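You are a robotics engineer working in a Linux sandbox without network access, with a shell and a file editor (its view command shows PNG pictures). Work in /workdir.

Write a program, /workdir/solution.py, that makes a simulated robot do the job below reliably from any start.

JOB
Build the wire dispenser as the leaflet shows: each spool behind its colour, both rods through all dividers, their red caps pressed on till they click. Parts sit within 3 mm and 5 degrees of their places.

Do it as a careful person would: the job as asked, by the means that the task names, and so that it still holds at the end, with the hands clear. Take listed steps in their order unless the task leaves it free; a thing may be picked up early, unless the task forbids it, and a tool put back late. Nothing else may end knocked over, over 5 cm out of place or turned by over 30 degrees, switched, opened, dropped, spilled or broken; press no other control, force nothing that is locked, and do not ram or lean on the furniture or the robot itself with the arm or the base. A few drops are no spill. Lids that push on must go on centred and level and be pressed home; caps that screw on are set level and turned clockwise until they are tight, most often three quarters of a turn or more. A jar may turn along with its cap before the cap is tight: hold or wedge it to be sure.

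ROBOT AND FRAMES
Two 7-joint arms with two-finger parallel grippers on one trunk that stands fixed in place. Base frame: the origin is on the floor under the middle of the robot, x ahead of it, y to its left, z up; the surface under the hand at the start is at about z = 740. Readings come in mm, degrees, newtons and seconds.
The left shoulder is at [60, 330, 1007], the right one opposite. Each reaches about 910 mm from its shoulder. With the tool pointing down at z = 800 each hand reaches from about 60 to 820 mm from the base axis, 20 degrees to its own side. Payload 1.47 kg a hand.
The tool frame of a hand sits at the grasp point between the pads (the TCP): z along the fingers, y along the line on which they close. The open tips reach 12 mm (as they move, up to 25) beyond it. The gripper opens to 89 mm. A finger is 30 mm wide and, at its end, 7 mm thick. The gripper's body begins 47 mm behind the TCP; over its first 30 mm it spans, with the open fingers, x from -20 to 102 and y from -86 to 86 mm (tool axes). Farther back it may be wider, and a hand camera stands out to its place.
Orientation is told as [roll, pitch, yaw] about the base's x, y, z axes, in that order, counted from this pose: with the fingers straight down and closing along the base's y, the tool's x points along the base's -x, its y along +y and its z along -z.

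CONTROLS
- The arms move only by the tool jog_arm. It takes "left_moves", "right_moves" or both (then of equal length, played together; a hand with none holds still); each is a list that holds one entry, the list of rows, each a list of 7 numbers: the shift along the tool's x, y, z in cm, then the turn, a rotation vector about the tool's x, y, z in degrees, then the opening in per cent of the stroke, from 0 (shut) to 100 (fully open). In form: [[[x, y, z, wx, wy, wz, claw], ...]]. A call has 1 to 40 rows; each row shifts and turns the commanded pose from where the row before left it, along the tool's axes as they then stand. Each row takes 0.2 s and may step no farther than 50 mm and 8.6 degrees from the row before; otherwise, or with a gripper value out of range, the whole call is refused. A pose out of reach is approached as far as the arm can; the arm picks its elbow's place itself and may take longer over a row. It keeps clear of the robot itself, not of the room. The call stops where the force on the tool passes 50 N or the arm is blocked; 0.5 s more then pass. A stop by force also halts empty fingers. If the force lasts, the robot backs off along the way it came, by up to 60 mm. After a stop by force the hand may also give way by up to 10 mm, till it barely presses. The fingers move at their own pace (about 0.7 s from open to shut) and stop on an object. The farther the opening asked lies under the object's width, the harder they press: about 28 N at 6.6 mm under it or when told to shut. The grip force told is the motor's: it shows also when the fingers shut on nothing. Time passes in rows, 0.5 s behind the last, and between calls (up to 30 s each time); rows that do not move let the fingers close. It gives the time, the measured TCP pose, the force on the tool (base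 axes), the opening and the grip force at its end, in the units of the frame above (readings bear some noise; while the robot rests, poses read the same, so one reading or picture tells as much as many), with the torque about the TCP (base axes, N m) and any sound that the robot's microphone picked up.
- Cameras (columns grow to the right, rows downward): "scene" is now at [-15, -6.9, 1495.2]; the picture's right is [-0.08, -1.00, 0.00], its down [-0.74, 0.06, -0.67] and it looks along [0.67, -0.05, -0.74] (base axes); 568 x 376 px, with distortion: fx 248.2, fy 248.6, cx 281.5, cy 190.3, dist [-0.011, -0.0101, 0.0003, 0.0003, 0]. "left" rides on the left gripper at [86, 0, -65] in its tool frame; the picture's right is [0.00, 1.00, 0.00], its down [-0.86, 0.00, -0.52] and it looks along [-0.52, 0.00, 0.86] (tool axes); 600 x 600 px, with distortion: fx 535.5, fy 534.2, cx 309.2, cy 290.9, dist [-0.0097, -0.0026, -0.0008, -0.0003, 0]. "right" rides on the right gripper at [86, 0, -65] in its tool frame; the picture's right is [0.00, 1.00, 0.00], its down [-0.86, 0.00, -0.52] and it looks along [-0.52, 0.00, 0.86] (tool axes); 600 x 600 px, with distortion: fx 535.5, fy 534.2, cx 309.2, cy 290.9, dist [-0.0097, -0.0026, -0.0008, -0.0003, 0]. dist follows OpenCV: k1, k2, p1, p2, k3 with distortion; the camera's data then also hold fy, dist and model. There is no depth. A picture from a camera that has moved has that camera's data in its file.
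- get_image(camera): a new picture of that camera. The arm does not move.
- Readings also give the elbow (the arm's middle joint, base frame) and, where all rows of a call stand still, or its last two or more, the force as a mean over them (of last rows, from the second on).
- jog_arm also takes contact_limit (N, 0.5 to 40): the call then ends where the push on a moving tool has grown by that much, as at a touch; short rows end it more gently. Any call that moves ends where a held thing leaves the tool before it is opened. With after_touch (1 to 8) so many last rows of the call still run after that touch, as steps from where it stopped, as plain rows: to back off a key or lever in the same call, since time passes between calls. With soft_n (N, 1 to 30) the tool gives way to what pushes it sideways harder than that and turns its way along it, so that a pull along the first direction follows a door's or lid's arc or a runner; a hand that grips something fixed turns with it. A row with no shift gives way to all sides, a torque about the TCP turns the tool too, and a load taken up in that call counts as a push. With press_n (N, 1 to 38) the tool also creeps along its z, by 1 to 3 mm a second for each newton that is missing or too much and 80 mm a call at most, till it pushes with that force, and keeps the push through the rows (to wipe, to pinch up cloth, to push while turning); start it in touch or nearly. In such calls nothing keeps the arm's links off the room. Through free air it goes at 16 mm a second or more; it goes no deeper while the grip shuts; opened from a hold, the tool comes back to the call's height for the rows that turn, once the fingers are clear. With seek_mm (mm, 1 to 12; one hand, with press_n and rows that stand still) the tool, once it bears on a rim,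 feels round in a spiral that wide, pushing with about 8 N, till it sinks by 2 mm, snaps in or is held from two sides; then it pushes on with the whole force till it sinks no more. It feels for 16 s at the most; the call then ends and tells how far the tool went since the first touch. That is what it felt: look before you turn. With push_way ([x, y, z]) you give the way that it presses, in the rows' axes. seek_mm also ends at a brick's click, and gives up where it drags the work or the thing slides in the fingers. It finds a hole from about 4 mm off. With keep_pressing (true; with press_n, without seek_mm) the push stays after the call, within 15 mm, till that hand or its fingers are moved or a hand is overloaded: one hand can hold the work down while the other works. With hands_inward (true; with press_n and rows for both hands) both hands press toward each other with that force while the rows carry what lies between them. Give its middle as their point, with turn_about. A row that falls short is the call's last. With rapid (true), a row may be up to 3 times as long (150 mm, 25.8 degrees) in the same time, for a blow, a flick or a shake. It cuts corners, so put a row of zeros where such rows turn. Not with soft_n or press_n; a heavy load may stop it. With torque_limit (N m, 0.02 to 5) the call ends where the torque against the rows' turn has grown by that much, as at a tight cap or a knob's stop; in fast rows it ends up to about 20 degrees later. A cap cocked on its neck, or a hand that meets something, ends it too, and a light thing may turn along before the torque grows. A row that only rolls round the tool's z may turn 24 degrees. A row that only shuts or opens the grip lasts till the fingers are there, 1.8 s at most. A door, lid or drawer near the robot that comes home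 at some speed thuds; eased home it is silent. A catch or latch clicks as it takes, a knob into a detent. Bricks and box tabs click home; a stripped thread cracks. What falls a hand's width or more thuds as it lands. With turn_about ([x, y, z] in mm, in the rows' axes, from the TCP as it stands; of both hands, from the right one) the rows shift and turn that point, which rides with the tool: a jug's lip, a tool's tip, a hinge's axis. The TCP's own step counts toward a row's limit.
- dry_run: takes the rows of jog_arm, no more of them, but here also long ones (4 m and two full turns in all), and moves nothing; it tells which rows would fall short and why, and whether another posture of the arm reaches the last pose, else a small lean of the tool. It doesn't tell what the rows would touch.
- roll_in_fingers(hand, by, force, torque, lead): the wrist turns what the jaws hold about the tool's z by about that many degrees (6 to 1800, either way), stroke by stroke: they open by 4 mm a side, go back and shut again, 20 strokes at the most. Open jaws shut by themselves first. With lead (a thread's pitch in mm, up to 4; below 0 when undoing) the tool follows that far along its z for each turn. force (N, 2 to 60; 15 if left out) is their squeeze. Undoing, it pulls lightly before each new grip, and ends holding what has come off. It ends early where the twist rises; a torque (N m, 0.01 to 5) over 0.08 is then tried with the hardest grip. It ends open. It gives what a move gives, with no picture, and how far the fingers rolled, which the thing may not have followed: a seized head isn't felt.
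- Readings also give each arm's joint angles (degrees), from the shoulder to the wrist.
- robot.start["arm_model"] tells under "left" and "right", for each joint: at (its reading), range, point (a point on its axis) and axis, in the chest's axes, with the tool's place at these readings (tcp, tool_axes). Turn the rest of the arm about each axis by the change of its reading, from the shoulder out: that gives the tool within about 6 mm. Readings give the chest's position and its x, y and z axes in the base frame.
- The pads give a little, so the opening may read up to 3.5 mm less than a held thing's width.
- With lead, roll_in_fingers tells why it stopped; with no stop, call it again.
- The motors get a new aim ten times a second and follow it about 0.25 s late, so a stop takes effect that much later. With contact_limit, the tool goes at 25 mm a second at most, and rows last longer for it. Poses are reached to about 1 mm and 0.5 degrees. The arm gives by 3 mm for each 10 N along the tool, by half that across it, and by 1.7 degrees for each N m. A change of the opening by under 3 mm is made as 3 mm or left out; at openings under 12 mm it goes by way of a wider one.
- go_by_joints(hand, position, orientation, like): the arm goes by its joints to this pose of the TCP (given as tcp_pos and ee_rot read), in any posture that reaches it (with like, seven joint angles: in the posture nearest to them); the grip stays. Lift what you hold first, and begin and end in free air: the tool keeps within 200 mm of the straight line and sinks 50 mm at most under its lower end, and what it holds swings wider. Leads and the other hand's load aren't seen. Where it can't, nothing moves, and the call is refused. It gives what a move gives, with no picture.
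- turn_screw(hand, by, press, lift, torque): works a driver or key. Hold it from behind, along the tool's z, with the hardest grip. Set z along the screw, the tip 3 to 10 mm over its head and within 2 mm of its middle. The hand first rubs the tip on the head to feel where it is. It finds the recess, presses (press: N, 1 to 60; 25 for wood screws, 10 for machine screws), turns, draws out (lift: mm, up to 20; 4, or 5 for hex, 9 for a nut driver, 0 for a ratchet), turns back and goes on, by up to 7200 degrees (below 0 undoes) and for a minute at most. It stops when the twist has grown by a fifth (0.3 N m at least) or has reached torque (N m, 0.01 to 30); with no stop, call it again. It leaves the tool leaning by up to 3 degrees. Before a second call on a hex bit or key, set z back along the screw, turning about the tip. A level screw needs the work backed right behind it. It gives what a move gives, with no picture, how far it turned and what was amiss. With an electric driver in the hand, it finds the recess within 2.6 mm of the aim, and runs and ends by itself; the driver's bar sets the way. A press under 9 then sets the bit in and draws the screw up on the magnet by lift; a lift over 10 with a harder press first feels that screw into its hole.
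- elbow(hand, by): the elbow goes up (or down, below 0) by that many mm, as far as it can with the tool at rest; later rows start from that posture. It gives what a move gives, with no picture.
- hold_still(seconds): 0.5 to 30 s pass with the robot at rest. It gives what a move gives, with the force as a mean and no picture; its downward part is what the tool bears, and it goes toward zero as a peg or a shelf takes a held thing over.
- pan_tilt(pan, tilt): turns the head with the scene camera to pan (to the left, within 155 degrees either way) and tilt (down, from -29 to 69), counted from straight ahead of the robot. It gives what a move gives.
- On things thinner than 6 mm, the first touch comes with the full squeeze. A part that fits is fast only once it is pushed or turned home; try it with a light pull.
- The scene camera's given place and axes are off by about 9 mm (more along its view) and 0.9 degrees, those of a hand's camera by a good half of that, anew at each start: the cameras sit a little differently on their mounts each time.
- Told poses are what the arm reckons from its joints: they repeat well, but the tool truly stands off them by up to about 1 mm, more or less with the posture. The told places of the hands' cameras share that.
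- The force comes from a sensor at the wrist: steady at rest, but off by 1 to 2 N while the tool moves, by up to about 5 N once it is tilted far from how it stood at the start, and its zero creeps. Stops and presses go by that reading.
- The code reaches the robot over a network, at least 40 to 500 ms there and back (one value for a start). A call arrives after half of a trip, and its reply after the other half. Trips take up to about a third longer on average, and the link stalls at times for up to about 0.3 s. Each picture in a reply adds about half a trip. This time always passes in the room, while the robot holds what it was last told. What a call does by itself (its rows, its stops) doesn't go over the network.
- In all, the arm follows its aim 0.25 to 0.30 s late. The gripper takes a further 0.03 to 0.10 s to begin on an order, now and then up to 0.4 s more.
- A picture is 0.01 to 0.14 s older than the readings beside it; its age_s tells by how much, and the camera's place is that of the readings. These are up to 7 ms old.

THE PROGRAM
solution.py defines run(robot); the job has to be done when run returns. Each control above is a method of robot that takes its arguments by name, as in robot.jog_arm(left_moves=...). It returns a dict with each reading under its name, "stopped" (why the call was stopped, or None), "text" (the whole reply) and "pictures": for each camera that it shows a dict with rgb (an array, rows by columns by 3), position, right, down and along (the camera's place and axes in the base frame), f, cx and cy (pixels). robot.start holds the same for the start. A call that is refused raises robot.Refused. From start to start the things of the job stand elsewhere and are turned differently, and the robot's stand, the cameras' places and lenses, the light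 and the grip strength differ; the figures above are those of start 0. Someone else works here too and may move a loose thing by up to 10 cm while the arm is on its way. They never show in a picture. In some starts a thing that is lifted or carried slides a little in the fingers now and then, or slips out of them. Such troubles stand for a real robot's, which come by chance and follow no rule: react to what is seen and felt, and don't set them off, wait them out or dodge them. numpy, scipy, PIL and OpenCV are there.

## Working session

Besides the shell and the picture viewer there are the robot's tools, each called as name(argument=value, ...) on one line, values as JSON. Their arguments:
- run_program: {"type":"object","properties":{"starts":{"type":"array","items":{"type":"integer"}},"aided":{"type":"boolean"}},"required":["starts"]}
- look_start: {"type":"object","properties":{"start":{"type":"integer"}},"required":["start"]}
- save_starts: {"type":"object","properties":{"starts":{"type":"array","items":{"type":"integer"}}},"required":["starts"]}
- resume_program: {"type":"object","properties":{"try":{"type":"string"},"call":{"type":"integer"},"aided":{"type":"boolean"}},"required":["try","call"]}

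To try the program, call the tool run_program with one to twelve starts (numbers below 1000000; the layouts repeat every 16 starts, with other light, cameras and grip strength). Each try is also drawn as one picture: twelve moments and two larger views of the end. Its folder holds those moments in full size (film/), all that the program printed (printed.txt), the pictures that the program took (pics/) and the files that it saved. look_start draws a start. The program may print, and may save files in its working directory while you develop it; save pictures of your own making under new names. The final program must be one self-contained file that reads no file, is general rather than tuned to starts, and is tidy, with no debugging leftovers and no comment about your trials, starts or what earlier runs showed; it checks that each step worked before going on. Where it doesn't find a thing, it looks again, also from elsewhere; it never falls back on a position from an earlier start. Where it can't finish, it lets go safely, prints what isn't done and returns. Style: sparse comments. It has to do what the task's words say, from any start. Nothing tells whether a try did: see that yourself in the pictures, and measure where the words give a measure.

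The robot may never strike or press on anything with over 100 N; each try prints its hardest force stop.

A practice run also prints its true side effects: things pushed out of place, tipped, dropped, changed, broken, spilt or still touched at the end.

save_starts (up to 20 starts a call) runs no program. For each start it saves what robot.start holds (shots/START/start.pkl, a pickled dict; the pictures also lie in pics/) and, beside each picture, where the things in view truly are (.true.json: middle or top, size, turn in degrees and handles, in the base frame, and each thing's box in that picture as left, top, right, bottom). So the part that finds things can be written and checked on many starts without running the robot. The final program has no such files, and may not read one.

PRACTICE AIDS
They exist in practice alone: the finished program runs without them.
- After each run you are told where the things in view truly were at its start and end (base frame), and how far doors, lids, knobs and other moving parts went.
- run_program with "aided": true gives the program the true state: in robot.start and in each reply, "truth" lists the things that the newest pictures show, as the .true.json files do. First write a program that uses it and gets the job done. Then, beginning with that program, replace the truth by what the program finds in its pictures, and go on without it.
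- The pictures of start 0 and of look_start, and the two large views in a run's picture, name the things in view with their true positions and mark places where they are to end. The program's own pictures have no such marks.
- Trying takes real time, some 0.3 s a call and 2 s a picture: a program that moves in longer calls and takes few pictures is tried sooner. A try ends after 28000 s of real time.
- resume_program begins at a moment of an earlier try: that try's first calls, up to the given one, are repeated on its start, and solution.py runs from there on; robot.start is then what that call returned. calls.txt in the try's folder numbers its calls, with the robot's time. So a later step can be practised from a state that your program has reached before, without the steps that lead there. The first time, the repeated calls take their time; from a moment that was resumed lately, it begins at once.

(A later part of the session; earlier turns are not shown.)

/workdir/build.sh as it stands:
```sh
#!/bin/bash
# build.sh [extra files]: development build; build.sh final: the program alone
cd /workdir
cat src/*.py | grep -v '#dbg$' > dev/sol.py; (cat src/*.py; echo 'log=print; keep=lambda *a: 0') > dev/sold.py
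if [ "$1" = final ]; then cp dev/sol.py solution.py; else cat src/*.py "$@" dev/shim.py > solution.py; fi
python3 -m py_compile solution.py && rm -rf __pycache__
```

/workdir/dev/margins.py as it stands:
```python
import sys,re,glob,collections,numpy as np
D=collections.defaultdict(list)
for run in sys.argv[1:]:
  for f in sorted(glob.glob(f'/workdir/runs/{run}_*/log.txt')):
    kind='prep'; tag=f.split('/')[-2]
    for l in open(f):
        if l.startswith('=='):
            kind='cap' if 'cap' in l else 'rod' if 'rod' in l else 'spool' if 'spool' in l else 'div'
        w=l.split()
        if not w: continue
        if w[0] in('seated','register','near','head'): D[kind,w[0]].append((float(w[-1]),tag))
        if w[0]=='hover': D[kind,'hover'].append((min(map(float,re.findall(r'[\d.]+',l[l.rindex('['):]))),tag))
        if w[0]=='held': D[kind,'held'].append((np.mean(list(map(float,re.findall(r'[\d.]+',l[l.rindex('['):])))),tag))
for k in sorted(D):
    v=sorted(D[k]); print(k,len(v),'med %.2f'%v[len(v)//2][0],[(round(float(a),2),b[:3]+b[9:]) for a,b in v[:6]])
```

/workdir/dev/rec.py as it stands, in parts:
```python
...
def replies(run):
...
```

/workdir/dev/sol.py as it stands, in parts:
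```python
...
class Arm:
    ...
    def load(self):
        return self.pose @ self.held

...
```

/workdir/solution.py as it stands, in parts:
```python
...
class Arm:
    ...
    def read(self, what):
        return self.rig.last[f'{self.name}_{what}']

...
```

run_program(starts=[62,63,64,65,66,67,68,69,70,71,72,73])

```text
start 62: the program ran to its end; ended at 897 s after 592 calls; force stops 0; side effects: none; picture: runs/034_start62/film.png
truly, at the start (base frame, mm): plywood divider middle [698.0, 423.0, 787.0], turned -90.0 degrees; plywood divider middle [698.0, 386.0, 787.0], turned -90.0 degrees; plywood divider middle [698.0, 349.0, 787.0], turned -90.0 degrees; plywood divider middle [698.0, 311.0, 787.0], turned -90.0 degrees; plywood divider middle [698.0, 274.0, 787.0], turned -90.0 degrees; plywood divider middle [698.0, 237.0, 787.0], turned -90.0 degrees; red spool middle [699.0, -310.0, 771.0], turned 180.0 degrees; yellow spool middle [699.0, -160.0, 771.0], turned -180.0 degrees; green spool middle [699.0, -360.0, 771.0], turned -180.0 degrees; blue spool middle [699.0, -210.0, 771.0], turned -180.0 degrees; black spool middle [699.0, -260.0, 771.0], turned 180.0 degrees; locking rod middle [497.0, -255.0, 761.0], turned 0.0 degrees; locking rod middle [539.0, -255.0, 761.0], turned -180.0 degrees; rod cap middle [503.0, 300.0, 758.0], turned -173.0 degrees; rod cap middle [547.0, 300.0, 758.0], turned -173.0 degrees; dispenser base middle [588.0, 30.0, 751.0], turned -90.0 degrees
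truly, at the end (base frame, mm): plywood divider middle [588.0, -57.0, 789.0], turned -90.0 degrees; plywood divider middle [588.0, -23.0, 789.0], turned -90.0 degrees; plywood divider middle [588.0, 12.0, 789.0], turned -90.0 degrees; plywood divider middle [588.0, 48.0, 789.0], turned -90.0 degrees; plywood divider middle [588.0, 82.0, 789.0], turned -90.0 degrees; plywood divider middle [588.0, 117.0, 789.0], turned -90.0 degrees; red spool middle [589.0, 100.0, 792.0], turned -180.0 degrees; yellow spool middle [589.0, 65.0, 792.0], turned -180.0 degrees; green spool middle [589.0, 29.0, 792.0], turned -180.0 degrees; blue spool middle [589.0, -5.0, 792.0], turned -180.0 degrees; black spool middle [589.0, -39.0, 792.0], turned 180.0 degrees; locking rod middle [565.0, 29.0, 818.0], turned 0.0 degrees; locking rod middle [611.0, 29.0, 818.0], turned 180.0 degrees; rod cap middle [565.0, 132.0, 818.0], turned 180.0 degrees; rod cap middle [611.0, 132.0, 818.0], turned 180.0 degrees; dispenser base middle [588.0, 30.0, 751.0], turned -90.0 degrees

start 63: the program ran to its end; ended at 1084 s after 591 calls; force stops 0; side effects: none; picture: runs/034_start63/film.png
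truly, at the start (base frame, mm): plywood divider middle [698.0, 423.0, 787.0], turned -90.0 degrees; plywood divider middle [698.0, 386.0, 787.0], turned -90.0 degrees; plywood divider middle [698.0, 349.0, 787.0], turned -90.0 degrees; plywood divider middle [698.0, 312.0, 787.0], turned -90.0 degrees; plywood divider middle [698.0, 275.0, 787.0], turned -90.0 degrees; plywood divider middle [698.0, 238.0, 787.0], turned -90.0 degrees; red spool middle [699.0, -310.0, 771.0], turned -180.0 degrees; yellow spool middle [699.0, -160.0, 771.0], turned -180.0 degrees; green spool middle [699.0, -360.0, 771.0], turned -180.0 degrees; blue spool middle [699.0, -210.0, 771.0], turned -180.0 degrees; black spool middle [699.0, -260.0, 771.0], turned -180.0 degrees; locking rod middle [497.0, -255.0, 761.0], turned 0.0 degrees; locking rod middle [539.0, -255.0, 761.0], turned -180.0 degrees; rod cap middle [503.0, 300.0, 758.0], turned -173.0 degrees; rod cap middle [547.0, 300.0, 758.0], turned -173.0 degrees; dispenser base middle [588.0, 30.0, 751.0], turned -90.0 degrees
truly, at the end (base frame, mm): plywood divider middle [588.0, -57.0, 789.0], turned -90.0 degrees; plywood divider middle [589.0, -22.0, 789.0], turned -90.0 degrees; plywood divider middle [588.0, 13.0, 789.0], turned -90.0 degrees; plywood divider middle [588.0, 48.0, 789.0], turned -90.0 degrees; plywood divider middle [588.0, 83.0, 789.0], turned -90.0 degrees; plywood divider middle [588.0, 118.0, 789.0], turned -90.0 degrees; red spool middle [589.0, 101.0, 792.0], turned -180.0 degrees; yellow spool middle [589.0, 66.0, 792.0], turned -180.0 degrees; green spool middle [589.0, 30.0, 792.0], turned -180.0 degrees; blue spool middle [589.0, -5.0, 792.0], turned -180.0 degrees; black spool middle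 [589.0, -39.0, 792.0], turned -180.0 degrees; locking rod middle [565.0, 28.0, 818.0], turned 0.0 degrees; locking rod middle [611.0, 29.0, 818.0], turned 180.0 degrees; rod cap middle [565.0, 131.0, 818.0], turned -180.0 degrees; rod cap middle [611.0, 132.0, 818.0], turned 180.0 degrees; dispenser base middle [588.0, 30.0, 751.0], turned -90.0 degrees

start 64: the program ran to its end; ended at 1176 s after 629 calls; force stops 0; side effects: none; picture: runs/034_start64/film.png
truly, at the start (base frame, mm): plywood divider middle [698.0, 323.0, 787.0], turned -90.0 degrees; plywood divider middle [698.0, 286.0, 787.0], turned -90.0 degrees; plywood divider middle [698.0, 249.0, 787.0], turned -90.0 degrees; plywood divider middle [698.0, 212.0, 787.0], turned -90.0 degrees; plywood divider middle [698.0, 175.0, 787.0], turned -90.0 degrees; plywood divider middle [698.0, 138.0, 787.0], turned -90.0 degrees; red spool middle [699.0, -410.0, 771.0], turned -180.0 degrees; yellow spool middle [699.0, -260.0, 771.0], turned -180.0 degrees; green spool middle [699.0, -460.0, 771.0], turned -180.0 degrees; blue spool middle [699.0, -310.0, 771.0], turned -180.0 degrees; black spool middle [699.0, -360.0, 771.0], turned -180.0 degrees; locking rod middle [497.0, -355.0, 761.0], turned 0.0 degrees; locking rod middle [539.0, -355.0, 761.0], turned -180.0 degrees; rod cap middle [503.0, 200.0, 758.0], turned -173.0 degrees; rod cap middle [547.0, 200.0, 758.0], turned -173.0 degrees; dispenser base middle [588.0, -70.0, 751.0], turned -90.0 degrees
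truly, at the end (base frame, mm): plywood divider middle [589.0, -157.0, 789.0], turned -90.0 degrees; plywood divider middle [589.0, -122.0, 789.0], turned -90.0 degrees; plywood divider middle [589.0, -88.0, 789.0], turned -90.0 degrees; plywood divider middle [589.0, -52.0, 789.0], turned -90.0 degrees; plywood divider middle [589.0, -17.0, 789.0], turned -90.0 degrees; plywood divider middle [589.0, 18.0, 789.0], turned -90.0 degrees; red spool middle [589.0, 0.0, 792.0], turned -180.0 degrees; yellow spool middle [589.0, -34.0, 792.0], turned 180.0 degrees; green spool middle [589.0, -70.0, 792.0], turned -180.0 degrees; blue spool middle [589.0, -105.0, 792.0], turned -180.0 degrees; black spool middle [589.0, -139.0, 792.0], turned -180.0 degrees; locking rod middle [565.0, -70.0, 818.0], turned 0.0 degrees; locking rod middle [611.0, -71.0, 818.0], turned -180.0 degrees; rod cap middle [565.0, 33.0, 818.0], turned -180.0 degrees; rod cap middle [611.0, 32.0, 818.0], turned -180.0 degrees; dispenser base middle [588.0, -70.0, 751.0], turned -90.0 degrees

start 65: the program ran to its end; ended at 960 s after 605 calls; force stops 0; side effects: none; picture: runs/034_start65/film.png
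truly, at the start (base frame, mm): plywood divider middle [698.0, 323.0, 787.0], turned -90.0 degrees; plywood divider middle [698.0, 286.0, 787.0], turned -90.0 degrees; plywood divider middle [698.0, 249.0, 787.0], turned -90.0 degrees; plywood divider middle [698.0, 212.0, 787.0], turned -90.0 degrees; plywood divider middle [698.0, 175.0, 787.0], turned -90.0 degrees; plywood divider middle [698.0, 138.0, 787.0], turned -90.0 degrees; red spool middle [699.0, -410.0, 771.0], turned -180.0 degrees; yellow spool middle [699.0, -260.0, 771.0], turned -180.0 degrees; green spool middle [699.0, -460.0, 771.0], turned -180.0 degrees; blue spool middle [699.0, -310.0, 771.0], turned -180.0 degrees; black spool middle [699.0, -360.0, 771.0], turned -180.0 degrees; locking rod middle [497.0, -355.0, 761.0], turned 0.0 degrees; locking rod middle [539.0, -355.0, 761.0], turned -180.0 degrees; rod cap middle [503.0, 200.0, 758.0], turned -173.0 degrees; rod cap middle [547.0, 200.0, 758.0], turned -173.0 degrees; dispenser base middle [588.0, -70.0, 751.0], turned -90.0 degrees
truly, at the end (base frame, mm): plywood divider middle [589.0, -157.0, 789.0], turned -90.0 degrees; plywood divider middle [589.0, -123.0, 789.0], turned -90.0 degrees; plywood divider middle [589.0, -87.0, 789.0], turned -90.0 degrees; plywood divider middle [589.0, -52.0, 789.0], turned -90.0 degrees; plywood divider middle [589.0, -17.0, 789.0], turned -90.0 degrees; plywood divider middle [589.0, 18.0, 789.0], turned -90.0 degrees; red spool middle [589.0, 0.0, 792.0], turned -180.0 degrees; yellow spool middle [589.0, -34.0, 792.0], turned 180.0 degrees; green spool middle [589.0, -70.0, 792.0], turned -180.0 degrees; blue spool middle [589.0, -105.0, 792.0], turned -180.0 degrees; black spool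 middle [589.0, -139.0, 792.0], turned 180.0 degrees; locking rod middle [565.0, -71.0, 818.0], turned 0.0 degrees; locking rod middle [611.0, -71.0, 818.0], turned -180.0 degrees; rod cap middle [565.0, 32.0, 818.0], turned 180.0 degrees; rod cap middle [611.0, 32.0, 818.0], turned -180.0 degrees; dispenser base middle [588.0, -70.0, 751.0], turned -90.0 degrees

start 66: the program ran to its end; ended at 1021 s after 597 calls; force stops 0; side effects: none; picture: runs/034_start66/film.png
truly, at the start (base frame, mm): plywood divider middle [698.0, 323.0, 787.0], turned -90.0 degrees; plywood divider middle [698.0, 286.0, 787.0], turned -90.0 degrees; plywood divider middle [698.0, 249.0, 787.0], turned -90.0 degrees; plywood divider middle [698.0, 212.0, 787.0], turned -90.0 degrees; plywood divider middle [698.0, 175.0, 787.0], turned -90.0 degrees; plywood divider middle [698.0, 138.0, 787.0], turned -90.0 degrees; red spool middle [699.0, -410.0, 771.0], turned -180.0 degrees; yellow spool middle [699.0, -260.0, 771.0], turned -180.0 degrees; green spool middle [699.0, -460.0, 771.0], turned -180.0 degrees; blue spool middle [699.0, -310.0, 771.0], turned -180.0 degrees; black spool middle [699.0, -360.0, 771.0], turned -180.0 degrees; locking rod middle [497.0, -355.0, 761.0], turned 0.0 degrees; locking rod middle [539.0, -355.0, 761.0], turned -180.0 degrees; rod cap middle [503.0, 200.0, 758.0], turned -173.0 degrees; rod cap middle [547.0, 200.0, 758.0], turned -173.0 degrees; dispenser base middle [588.0, -70.0, 751.0], turned -90.0 degrees
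truly, at the end (base frame, mm): plywood divider middle [589.0, -157.0, 789.0], turned -90.0 degrees; plywood divider middle [589.0, -122.0, 789.0], turned -90.0 degrees; plywood divider middle [589.0, -87.0, 789.0], turned -90.0 degrees; plywood divider middle [589.0, -52.0, 789.0], turned -90.0 degrees; plywood divider middle [589.0, -17.0, 789.0], turned -90.0 degrees; plywood divider middle [589.0, 18.0, 789.0], turned -90.0 degrees; red spool middle [589.0, 0.0, 792.0], turned 180.0 degrees; yellow spool middle [589.0, -35.0, 792.0], turned -180.0 degrees; green spool middle [589.0, -70.0, 792.0], turned -180.0 degrees; blue spool middle [589.0, -105.0, 792.0], turned -179.0 degrees; black spool middle [589.0, -139.0, 792.0], turned -180.0 degrees; locking rod middle [566.0, -71.0, 818.0], turned 0.0 degrees; locking rod middle [611.0, -71.0, 818.0], turned -180.0 degrees; rod cap middle [566.0, 32.0, 818.0], turned -180.0 degrees; rod cap middle [611.0, 32.0, 818.0], turned -180.0 degrees; dispenser base middle [588.0, -70.0, 751.0], turned -90.0 degrees

start 67: the program ran to its end; ended at 1031 s after 592 calls; force stops 0; side effects: none; picture: runs/034_start67/film.png
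truly, at the start (base frame, mm): plywood divider middle [748.0, 373.0, 787.0], turned -90.0 degrees; plywood divider middle [748.0, 336.0, 787.0], turned -90.0 degrees; plywood divider middle [748.0, 299.0, 787.0], turned -90.0 degrees; plywood divider middle [748.0, 262.0, 787.0], turned -90.0 degrees; plywood divider middle [748.0, 225.0, 787.0], turned -90.0 degrees; plywood divider middle [748.0, 188.0, 787.0], turned -90.0 degrees; red spool middle [749.0, -360.0, 771.0], turned -180.0 degrees; yellow spool middle [749.0, -210.0, 771.0], turned -180.0 degrees; green spool middle [749.0, -410.0, 771.0], turned -180.0 degrees; blue spool middle [749.0, -260.0, 771.0], turned -180.0 degrees; black spool middle [749.0, -310.0, 771.0], turned -180.0 degrees; locking rod middle [547.0, -305.0, 761.0], turned 0.0 degrees; locking rod middle [589.0, -305.0, 761.0], turned -180.0 degrees; rod cap middle [553.0, 250.0, 758.0], turned -173.0 degrees; rod cap middle [597.0, 250.0, 758.0], turned -173.0 degrees; dispenser base middle [638.0, -20.0, 751.0], turned -90.0 degrees
truly, at the end (base frame, mm): plywood divider middle [638.0, -107.0, 789.0], turned -90.0 degrees; plywood divider middle [638.0, -72.0, 789.0], turned -90.0 degrees; plywood divider middle [638.0, -37.0, 789.0], turned -90.0 degrees; plywood divider middle [638.0, -2.0, 789.0], turned -90.0 degrees; plywood divider middle [638.0, 33.0, 789.0], turned -90.0 degrees; plywood divider middle [638.0, 68.0, 789.0], turned -90.0 degrees; red spool middle [639.0, 50.0, 792.0], turned -180.0 degrees; yellow spool middle [639.0, 16.0, 792.0], turned -180.0 degrees; green spool middle [639.0, -20.0, 792.0], turned -180.0 degrees; blue spool middle [639.0, -54.0, 792.0], turned -180.0 degrees; black spool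 middle [639.0, -89.0, 792.0], turned 180.0 degrees; locking rod middle [615.0, -21.0, 818.0], turned 0.0 degrees; locking rod middle [661.0, -21.0, 818.0], turned -180.0 degrees; rod cap middle [614.0, 82.0, 818.0], turned -180.0 degrees; rod cap middle [661.0, 82.0, 818.0], turned -180.0 degrees

start 68: the program ran to its end; ended at 1059 s after 623 calls; force stops 0; side effects: none; picture: runs/034_start68/film.png
truly, at the start (base frame, mm): plywood divider middle [698.0, 423.0, 787.0], turned -90.0 degrees; plywood divider middle [698.0, 386.0, 787.0], turned -90.0 degrees; plywood divider middle [698.0, 349.0, 787.0], turned -90.0 degrees; plywood divider middle [698.0, 312.0, 787.0], turned -90.0 degrees; plywood divider middle [698.0, 275.0, 787.0], turned -90.0 degrees; plywood divider middle [698.0, 238.0, 787.0], turned -90.0 degrees; red spool middle [699.0, -310.0, 771.0], turned -180.0 degrees; yellow spool middle [699.0, -160.0, 771.0], turned -180.0 degrees; green spool middle [699.0, -360.0, 771.0], turned -180.0 degrees; blue spool middle [699.0, -210.0, 771.0], turned -180.0 degrees; black spool middle [699.0, -260.0, 771.0], turned -180.0 degrees; locking rod middle [497.0, -255.0, 761.0], turned 0.0 degrees; locking rod middle [539.0, -255.0, 761.0], turned -180.0 degrees; rod cap middle [503.0, 300.0, 758.0], turned -173.0 degrees; rod cap middle [547.0, 300.0, 758.0], turned -173.0 degrees; dispenser base middle [588.0, 30.0, 751.0], turned -90.0 degrees
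truly, at the end (base frame, mm): plywood divider middle [589.0, -57.0, 789.0], turned -90.0 degrees; plywood divider middle [589.0, -23.0, 789.0], turned -90.0 degrees; plywood divider middle [589.0, 13.0, 789.0], turned -90.0 degrees; plywood divider middle [589.0, 48.0, 789.0], turned -90.0 degrees; plywood divider middle [589.0, 83.0, 789.0], turned -90.0 degrees; plywood divider middle [589.0, 118.0, 789.0], turned -90.0 degrees; red spool middle [589.0, 101.0, 792.0], turned 180.0 degrees; yellow spool middle [589.0, 66.0, 792.0], turned -180.0 degrees; green spool middle [589.0, 30.0, 792.0], turned -180.0 degrees; blue spool middle [589.0, -5.0, 792.0], turned -180.0 degrees; black spool middle [589.0, -39.0, 792.0], turned -180.0 degrees; locking rod middle [565.0, 29.0, 818.0], turned 0.0 degrees; locking rod middle [612.0, 29.0, 818.0], turned -180.0 degrees; rod cap middle [565.0, 132.0, 818.0], turned 180.0 degrees; rod cap middle [611.0, 132.0, 818.0], turned -180.0 degrees; dispenser base middle [588.0, 30.0, 751.0], turned -90.0 degrees

start 69: the program ran to its end; ended at 1068 s after 590 calls; force stops 0; side effects: none; picture: runs/034_start69/film.png
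truly, at the start (base frame, mm): plywood divider middle [698.0, 423.0, 787.0], turned -90.0 degrees; plywood divider middle [698.0, 386.0, 787.0], turned -90.0 degrees; plywood divider middle [698.0, 312.0, 787.0], turned -90.0 degrees; plywood divider middle [698.0, 275.0, 787.0], turned -90.0 degrees; plywood divider middle [698.0, 238.0, 787.0], turned -90.0 degrees; red spool middle [699.0, -310.0, 771.0], turned -180.0 degrees; yellow spool middle [699.0, -160.0, 771.0], turned -180.0 degrees; green spool middle [699.0, -360.0, 771.0], turned -180.0 degrees; blue spool middle [699.0, -210.0, 771.0], turned -180.0 degrees; black spool middle [699.0, -260.0, 771.0], turned -180.0 degrees; locking rod middle [497.0, -255.0, 761.0], turned 0.0 degrees; locking rod middle [539.0, -255.0, 761.0], turned -180.0 degrees; rod cap middle [503.0, 300.0, 758.0], turned -173.0 degrees; rod cap middle [547.0, 300.0, 758.0], turned -173.0 degrees; dispenser base middle [588.0, 30.0, 751.0], turned -90.0 degrees
truly, at the end (base frame, mm): plywood divider middle [588.0, -57.0, 789.0], turned -90.0 degrees; plywood divider middle [588.0, -22.0, 789.0], turned -90.0 degrees; plywood divider middle [588.0, 13.0, 789.0], turned -90.0 degrees; plywood divider middle [588.0, 48.0, 789.0], turned -90.0 degrees; plywood divider middle [588.0, 83.0, 789.0], turned -90.0 degrees; plywood divider middle [588.0, 118.0, 789.0], turned -90.0 degrees; red spool middle [589.0, 101.0, 792.0], turned -180.0 degrees; yellow spool middle [589.0, 65.0, 792.0], turned 180.0 degrees; green spool middle [589.0, 30.0, 792.0], turned -180.0 degrees; blue spool middle [589.0, -5.0, 792.0], turned 180.0 degrees; black spool middle [589.0, -39.0, 792.0], turned 180.0 degrees; locking rod middle [565.0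, 29.0, 818.0], turned 0.0 degrees; locking rod middle [611.0, 29.0, 818.0], turned -180.0 degrees; rod cap middle [566.0, 132.0, 818.0], turned 180.0 degrees; rod cap middle [611.0, 132.0, 818.0], turned -180.0 degrees; dispenser base middle [588.0, 30.0, 751.0], turned -90.0 degrees

start 70: the program ran to its end; ended at 963 s after 600 calls; force stops 0; side effects: none; picture: runs/034_start70/film.png
truly, at the start (base frame, mm): plywood divider middle [698.0, 423.0, 787.0], turned -90.0 degrees; plywood divider middle [698.0, 386.0, 787.0], turned -90.0 degrees; plywood divider middle [698.0, 349.0, 787.0], turned -90.0 degrees; plywood divider middle [698.0, 312.0, 787.0], turned -90.0 degrees; plywood divider middle [698.0, 275.0, 787.0], turned -90.0 degrees; plywood divider middle [698.0, 238.0, 787.0], turned -90.0 degrees; red spool middle [699.0, -310.0, 771.0], turned -180.0 degrees; yellow spool middle [699.0, -160.0, 771.0], turned -180.0 degrees; green spool middle [699.0, -360.0, 771.0], turned -180.0 degrees; blue spool middle [699.0, -210.0, 771.0], turned -180.0 degrees; black spool middle [699.0, -260.0, 771.0], turned -180.0 degrees; locking rod middle [497.0, -255.0, 761.0], turned 0.0 degrees; locking rod middle [539.0, -255.0, 761.0], turned -180.0 degrees; rod cap middle [503.0, 300.0, 758.0], turned -173.0 degrees
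truly, at the end (base frame, mm): plywood divider middle [588.0, -57.0, 789.0], turned -90.0 degrees; plywood divider middle [589.0, -22.0, 789.0], turned -90.0 degrees; plywood divider middle [588.0, 13.0, 789.0], turned -90.0 degrees; plywood divider middle [588.0, 48.0, 789.0], turned -90.0 degrees; plywood divider middle [588.0, 83.0, 789.0], turned -90.0 degrees; plywood divider middle [588.0, 118.0, 789.0], turned -90.0 degrees; red spool middle [589.0, 100.0, 792.0], turned 180.0 degrees; yellow spool middle [589.0, 66.0, 792.0], turned 180.0 degrees; green spool middle [589.0, 30.0, 792.0], turned -180.0 degrees; blue spool middle [589.0, -5.0, 792.0], turned -180.0 degrees; black spool middle [589.0, -39.0, 792.0], turned 180.0 degrees; locking rod middle [565.0, 29.0, 818.0], turned 0.0 degrees; locking rod middle [611.0, 29.0, 818.0], turned -180.0 degrees; rod cap middle [565.0, 132.0, 818.0], turned -180.0 degrees; rod cap middle [611.0, 132.0, 818.0], turned 180.0 degrees; dispenser base middle [588.0, 30.0, 751.0], turned -90.0 degrees

start 71: the program ran to its end; ended at 934 s after 615 calls; force stops 0; side effects: none; picture: runs/034_start71/film.png
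truly, at the start (base frame, mm): plywood divider middle [698.0, 373.0, 787.0], turned -90.0 degrees; plywood divider middle [698.0, 336.0, 787.0], turned -90.0 degrees; plywood divider middle [698.0, 299.0, 787.0], turned -90.0 degrees; plywood divider middle [698.0, 262.0, 787.0], turned -90.0 degrees; plywood divider middle [698.0, 225.0, 787.0], turned -90.0 degrees; plywood divider middle [698.0, 188.0, 787.0], turned -90.0 degrees; red spool middle [699.0, -360.0, 771.0], turned -180.0 degrees; yellow spool middle [699.0, -210.0, 771.0], turned -180.0 degrees; green spool middle [699.0, -410.0, 771.0], turned -180.0 degrees; blue spool middle [699.0, -260.0, 771.0], turned -180.0 degrees; black spool middle [699.0, -310.0, 771.0], turned -180.0 degrees; locking rod middle [497.0, -305.0, 761.0], turned 0.0 degrees; locking rod middle [539.0, -305.0, 761.0], turned -180.0 degrees; rod cap middle [503.0, 250.0, 758.0], turned -173.0 degrees; rod cap middle [547.0, 250.0, 758.0], turned -173.0 degrees; dispenser base middle [588.0, -20.0, 751.0], turned -90.0 degrees
truly, at the end (base frame, mm): plywood divider middle [588.0, -107.0, 789.0], turned -90.0 degrees; plywood divider middle [588.0, -72.0, 789.0], turned -90.0 degrees; plywood divider middle [588.0, -37.0, 789.0], turned -90.0 degrees; plywood divider middle [588.0, -2.0, 789.0], turned -90.0 degrees; plywood divider middle [588.0, 33.0, 789.0], turned -90.0 degrees; plywood divider middle [588.0, 68.0, 789.0], turned -90.0 degrees; red spool middle [589.0, 51.0, 792.0], turned 180.0 degrees; yellow spool middle [589.0, 16.0, 792.0], turned -180.0 degrees; green spool middle [589.0, -20.0, 792.0], turned -180.0 degrees; blue spool middle [589.0, -55.0, 792.0], turned -180.0 degrees; black spool middle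 [589.0, -89.0, 792.0], turned -180.0 degrees; locking rod middle [565.0, -21.0, 818.0], turned 0.0 degrees; locking rod middle [611.0, -21.0, 818.0], turned -180.0 degrees; rod cap middle [565.0, 82.0, 818.0], turned -180.0 degrees; rod cap middle [611.0, 82.0, 818.0], turned -180.0 degrees; dispenser base middle [588.0, -20.0, 751.0], turned -90.0 degrees

start 72: the program ran to its end; ended at 1016 s after 634 calls; force stops 0; side effects: none; picture: runs/034_start72/film.png
truly, at the start (base frame, mm): plywood divider middle [698.0, 323.0, 787.0], turned -90.0 degrees; plywood divider middle [698.0, 286.0, 787.0], turned -90.0 degrees; plywood divider middle [698.0, 249.0, 787.0], turned -90.0 degrees; plywood divider middle [698.0, 212.0, 787.0], turned -90.0 degrees; plywood divider middle [698.0, 175.0, 787.0], turned -90.0 degrees; plywood divider middle [698.0, 138.0, 787.0], turned -90.0 degrees; red spool middle [699.0, -410.0, 771.0], turned -180.0 degrees; yellow spool middle [699.0, -260.0, 771.0], turned -180.0 degrees; green spool middle [699.0, -460.0, 771.0], turned -180.0 degrees; blue spool middle [699.0, -310.0, 771.0], turned -180.0 degrees; black spool middle [699.0, -360.0, 771.0], turned -180.0 degrees; locking rod middle [497.0, -355.0, 761.0], turned 0.0 degrees; locking rod middle [539.0, -355.0, 761.0], turned -180.0 degrees; rod cap middle [503.0, 200.0, 758.0], turned -173.0 degrees; rod cap middle [547.0, 200.0, 758.0], turned -173.0 degrees; dispenser base middle [588.0, -70.0, 751.0], turned -90.0 degrees
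truly, at the end (base frame, mm): plywood divider middle [589.0, -157.0, 789.0], turned -90.0 degrees; plywood divider middle [589.0, -123.0, 789.0], turned -90.0 degrees; plywood divider middle [589.0, -87.0, 789.0], turned -90.0 degrees; plywood divider middle [588.0, -52.0, 789.0], turned -90.0 degrees; plywood divider middle [588.0, -17.0, 789.0], turned -90.0 degrees; plywood divider middle [588.0, 18.0, 789.0], turned -90.0 degrees; red spool middle [589.0, 1.0, 792.0], turned -180.0 degrees; yellow spool middle [589.0, -34.0, 792.0], turned -180.0 degrees; green spool middle [589.0, -70.0, 792.0], turned -179.0 degrees; blue spool middle [589.0, -105.0, 792.0], turned -180.0 degrees; black spool middle [589.0, -140.0, 792.0], turned -180.0 degrees; locking rod middle [565.0, -70.0, 818.0], turned 0.0 degrees; locking rod middle [611.0, -71.0, 818.0], turned -180.0 degrees; rod cap middle [564.0, 33.0, 818.0], turned -180.0 degrees; rod cap middle [611.0, 32.0, 818.0], turned -180.0 degrees; dispenser base middle [588.0, -70.0, 751.0], turned -90.0 degrees

start 73: the program ran to its end; ended at 921 s after 601 calls; force stops 0; side effects: none; picture: runs/034_start73/film.png
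truly, at the start (base frame, mm): plywood divider middle [698.0, 323.0, 787.0], turned -90.0 degrees; plywood divider middle [698.0, 286.0, 787.0], turned -90.0 degrees; plywood divider middle [698.0, 249.0, 787.0], turned -90.0 degrees; plywood divider middle [698.0, 212.0, 787.0], turned -90.0 degrees; plywood divider middle [698.0, 175.0, 787.0], turned -90.0 degrees; plywood divider middle [698.0, 138.0, 787.0], turned -90.0 degrees; red spool middle [699.0, -410.0, 771.0], turned -180.0 degrees; yellow spool middle [699.0, -260.0, 771.0], turned -180.0 degrees; green spool middle [699.0, -460.0, 771.0], turned -180.0 degrees; blue spool middle [699.0, -310.0, 771.0], turned -180.0 degrees; black spool middle [699.0, -360.0, 771.0], turned -180.0 degrees; locking rod middle [497.0, -355.0, 761.0], turned 0.0 degrees; locking rod middle [539.0, -355.0, 761.0], turned -180.0 degrees; rod cap middle [503.0, 200.0, 758.0], turned -173.0 degrees; rod cap middle [547.0, 200.0, 758.0], turned -173.0 degrees; dispenser base middle [588.0, -70.0, 751.0], turned -90.0 degrees
truly, at the end (base frame, mm): plywood divider middle [588.0, -157.0, 789.0], turned -90.0 degrees; plywood divider middle [588.0, -123.0, 789.0], turned -90.0 degrees; plywood divider middle [588.0, -87.0, 789.0], turned -90.0 degrees; plywood divider middle [588.0, -52.0, 789.0], turned -90.0 degrees; plywood divider middle [588.0, -17.0, 789.0], turned -90.0 degrees; plywood divider middle [588.0, 18.0, 789.0], turned -90.0 degrees; red spool middle [589.0, 0.0, 792.0], turned 180.0 degrees; yellow spool middle [589.0, -34.0, 792.0], turned 180.0 degrees; green spool middle [589.0, -70.0, 792.0], turned -180.0 degrees; blue spool middle [589.0, -105.0, 792.0], turned -180.0 degrees; black spool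 middle [589.0, -140.0, 792.0], turned 180.0 degrees; locking rod middle [565.0, -72.0, 818.0], turned 0.0 degrees; locking rod middle [611.0, -71.0, 818.0], turned 180.0 degrees; rod cap middle [565.0, 31.0, 818.0], turned 180.0 degrees; rod cap middle [611.0, 32.0, 818.0], turned 180.0 degrees; dispenser base middle [588.0, -70.0, 751.0], turned -90.0 degrees
```

```bash
cd /workdir && python3 dev/margins.py 034 | cut -c1-130; echo; grep -c "leant" runs/034*/log.txt | tr '\n' ' ' | sed 's/runs\/034_start//g; s/\/log.txt//g'; echo; grep -H "  !\|SHORT" runs/034*/log.txt | cut -c1-150 | head; python3 - <<'E'
import pickle,glob,numpy as np,re
for f in sorted(glob.glob('/workdir/runs/034*/replies.pkl')):
    h=open(f,'rb');E=[];heard=[];F=0
    while True:
        try: r=pickle.load(h)[2]
        except EOFError: break
        if 'left_elbow' in r: E.append(r['left_elbow']); F=max(F,np.linalg.norm(r['left_ft_force']),np.linalg.norm(r['right_ft_force']))
        if r.get('heard'): heard.append(str(r['heard'])[:22])
    E=np.array(E)[1:]; print(f[-19:-12],'elbow max',E[:,1].max().round(),'F',round(F),heard)
E
for f in runs/034*/log.txt; do sed -n '/== the rear rod/,/== the cap of the rear/p' $f | grep "seated \[\|bias" | tr -s ' ' | cut -c1-22 | tr '\n' ' '; echo; done
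```

```text
('cap', 'held') 48 med 0.81 [(0.64, '03468'), (0.67, '03472'), (0.68, '03470'), (0.69, '03464'), (0.72, '03472'), (0.73, '03462')]
('cap', 'hover') 24 med 0.93 [(0.88, '03471'), (0.9, '03462'), (0.9, '03463'), (0.9, '03473'), (0.91, '03463'), (0.91, '03464')]
('cap', 'near') 24 med 0.97 [(0.88, '03462'), (0.9, '03473'), (0.91, '03472'), (0.93, '03467'), (0.93, '03469'), (0.93, '03470')]
('cap', 'register') 144 med 0.88 [(0.7, '03463'), (0.7, '03463'), (0.72, '03472'), (0.75, '03462'), (0.75, '03468'), (0.76, '03468
('cap', 'seated') 24 med 1.00 [(0.96, '03471'), (0.98, '03462'), (0.98, '03465'), (0.98, '03469'), (0.98, '03469'), (0.98, '03473'
('div', 'held') 144 med 0.77 [(0.7, '03462'), (0.7, '03472'), (0.7, '03467'), (0.7, '03472'), (0.71, '03465'), (0.71, '03465')]
('div', 'hover') 72 med 0.80 [(0.69, '03462'), (0.7, '03472'), (0.71, '03462'), (0.73, '03462'), (0.73, '03462'), (0.73, '03462')]
('div', 'near') 72 med 0.83 [(0.68, '03462'), (0.7, '03472'), (0.71, '03462'), (0.74, '03472'), (0.76, '03462'), (0.76, '03467')]
('div', 'register') 504 med 0.91 [(0.64, '03466'), (0.64, '03467'), (0.65, '03462'), (0.65, '03467'), (0.66, '03468'), (0.66, '034
('div', 'seated') 72 med 0.82 [(0.74, '03467'), (0.77, '03464'), (0.77, '03470'), (0.78, '03464'), (0.78, '03464'), (0.78, '03465'
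('prep', 'register') 12 med 0.97 [(0.95, '03466'), (0.96, '03464'), (0.96, '03467'), (0.96, '03470'), (0.96, '03471'), (0.96, '034
('rod', 'head') 25 med 1.00 [(0.85, '03468'), (0.9, '03468'), (0.95, '03467'), (1.0, '03462'), (1.0, '03462'), (1.0, '03463')]
('rod', 'held') 25 med 0.92 [(0.66, '03470'), (0.77, '03473'), (0.84, '03472'), (0.85, '03472'), (0.86, '03462'), (0.88, '03471')]
('rod', 'hover') 24 med 0.80 [(0.61, '03470'), (0.66, '03469'), (0.7, '03468'), (0.76, '03464'), (0.76, '03472'), (0.76, '03472')]
('rod', 'near') 24 med 0.83 [(0.64, '03463'), (0.71, '03470'), (0.74, '03469'), (0.78, '03472'), (0.79, '03472'), (0.81, '03466')]
('rod', 'register') 98 med 0.77 [(0.64, '03464'), (0.64, '03470'), (0.65, '03463'), (0.65, '03465'), (0.65, '03468'), (0.66, '0346
('rod', 'seated') 24 med 0.90 [(0.87, '03466'), (0.87, '03468'), (0.87, '03469'), (0.87, '03470'), (0.87, '03470'), (0.87, '03472'
('spool', 'held') 125 med 0.85 [(0.65, '03466'), (0.71, '03473'), (0.73, '03467'), (0.73, '03465'), (0.74, '03465'), (0.74, '03467
('spool', 'hover') 60 med 0.94 [(0.85, '03465'), (0.88, '03472'), (0.89, '03468'), (0.89, '03470'), (0.89, '03471'), (0.89, '03472
('spool', 'near') 60 med 0.97 [(0.89, '03465'), (0.93, '03464'), (0.93, '03465'), (0.93, '03470'), (0.93, '03472'), (0.95, '03462'
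('spool', 'register') 430 med 0.80 [(0.64, '03472'), (0.65, '03464'), (0.65, '03466'), (0.65, '03468'), (0.65, '03470'), (0.65, '0
('spool', 'seated') 60 med 0.98 [(0.88, '03465'), (0.89, '03468'), (0.89, '03472'), (0.91, '03464'), (0.92, '03468'), (0.92, '0347

62:0 63:0 64:0 65:0 66:0 67:0 68:0 69:0 70:0 71:0 72:0 73:0 
start62 elbow max 392.0 F 27 ['snap', 'snap']
start63 elbow max 353.0 F 29 ['snap', 'snap']
start64 elbow max 346.0 F 23 ['snap', 'snap']
start65 elbow max 377.0 F 24 ['snap', 'snap']
start66 elbow max 351.0 F 31 ['snap', 'snap']
start67 elbow max 347.0 F 28 ['snap', 'snap']
start68 elbow max 364.0 F 35 ['snap', 'snap']
start69 elbow max 363.0 F 23 ['snap', 'snap']
start70 elbow max 365.0 F 16 ['snap', 'snap']
start71 elbow max 370.0 F 29 ['snap', 'snap']
start72 elbow max 342.0 F 23 ['snap', 'snap']
start73 elbow max 373.0 F 23 ['snap', 'snap']
 seated [ 0.1 0.71 -0.  bias 0.64243137881562  seated [ 0.49 -1.64 -  bias 0.13243400527816 
 seated [ 0.62 -1.61 -  bias 0.28695784049969  seated [-0.17 -0.96 -  bias 0.39655914157891 
 seated [ 0.23 1.07 -0  bias 0.63421186300496  seated [ 0.53 1.52 -0  bias 0.74216707231047 
 seated [ 0.55 -1.16 -  bias -0.8340655340376  seated [-0.66 -1.5 -0  bias -0.2994879414351 
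 seated [-0.04 1.37 -0  bias 0.54928475772170  seated [ 0.36 0.55 -0  bias 0.65643947428807 
 seated [ 0.88 1.23 -0  bias 1.50837214322634  seated [-0.22 -0.5 -0  bias 1.43362315082689 
 seated [ 0.73 1.85 -0  bias 2.40409688353774  seated [ 0.21 1.92 -0  bias 1.99277491297105 
 seated [ 0.34 1.1 -0.  bias 0.61739522710050  seated [-0.26 -0.37 0  bias 0.79778897195343 
 seated [ 1.15 1.08 -0  bias 1.54728876685440  seated [ 0.34 1.89 -0  bias 1.53643226119242 
 seated [ 0.89 -1.18 -  bias -0.3407464381879  seated [ 0.18 -2.04 -  bias -0.1147240190803 
 seated [ 0.22 1.35 -0  bias 0.55885523925055  seated [ 0.22 -0.19 -  bias 0.58133221548315 
 seated [ 0.85 -0.27 -  bias -0.4508135609682  seated [-0.21 -1.02 -  bias -0.2372981035830 
```

```bash
cd /workdir && ./build.sh final && awk 'length>120' solution.py | wc -l; grep -c -E "#dbg|[^.]\blog\(|\bkeep\(|open\(|truth|pickle|imwrite" solution.py; python3 -m pyflakes solution.py 2>&1 | head -5; python3 - <<'E'
import ast,collections,re
src=open('/workdir/solution.py').read(); t=ast.parse(src)
names=[n.name for n in ast.walk(t) if isinstance(n,(ast.FunctionDef,ast.ClassDef))]+[x.id for n in t.body if isinstance(n,ast.Assign) for tg in n.targets for x in ast.walk(tg) if isinstance(x,ast.Name)]
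print([n for n in set(names) if len(re.findall(r'\b'+n+r'\b',src))<2])
E
sed -n '/    def mind_elbow/,/    def travel/p' solution.py; sed -n '/    def prepare/,/    def view_of/p' solution.py; md5sum solution.py
```

```text
0
0
python3.13: No module named pyflakes
['run']
    def mind_elbow(self, path):
        """Swings the elbow first, if this path would carry it toward the wall or a joint's stop."""
        now = self.strain(self.joints, path)
        if now <= 0:
            return
        goal, farthest = self.aim, max(self.elbow_out(self.joints), 0) + 3

        def safe(joints):
            return self.elbow_out(joints) < farthest and self.chain.room(joints) > 2

        ways = [list(itertools.takewhile(safe, self.chain.swivel(self.joints, way))) for way in (1, -1)]
        swings = [postures[:n + 1] for postures in ways for n in range(len(postures))]
        best, swing = min(((self.strain(s[-1], path) + len(s), s) for s in swings), key=lambda s: s[0],
                          default=(now, []))
        if best < now - 3:
            with contextlib.suppress(Trouble):
                for like in swing[::-3][::-1]:
                    self.by_joints(goal, like)

    def by_joints(self, goal, like):
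        angles = Rotation.from_matrix((goal @ DOWN)[:3, :3]).as_euler('xyz', degrees=True)
        reply = self.rig.call('go_by_joints', hand=self.name, position=goal[:3, 3].tolist(),
                              orientation=angles.tolist(), like=[float(angle) for angle in like])
        self.take_aim(self.pose)
        if reply['stopped']:
            raise Trouble(f'the {self.name} arm met something')

    def unwind(self, goal):
        """Raises the elbow and goes there by the joints, to end in the usual posture whichever the arm began in."""
        with contextlib.suppress(Trouble):
            self.rig.call('elbow', hand=self.name, by=120)
        self.take_aim(self.pose)
        path, start = self.path([goal], 10)[0], self.joints
        for share in np.arange(1, 6) / 5:
            self.by_joints(path[round(share * (len(path) - 1))], start + share * (USUAL_POSTURE - start))

    def travel(self, goal, clear_z=0.0, opening=None):
    def prepare(self):
        self.wake()
        unchecked = [self.right, self.left]
        for attempts_left in range(5, -1, -1):
            try:
                self.find_base()
                while unchecked:
                    self.calibrate(unchecked[0])
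                    unchecked.pop(0)
                self.colours = tag_colours(self.view_of(self.left, (0, 0, 0), 260, 180, 15), np.eye(4))
                return
            except FAULTS as trouble:
                print(f'Trouble with the base: {trouble}.')
                if not attempts_left:
                    raise

    def view_of(self, arm, target, distance, yaw, slant, roll=0.0, solids=()):
f21987a33a22fc6e9861e49d9317e43b  solution.py
```

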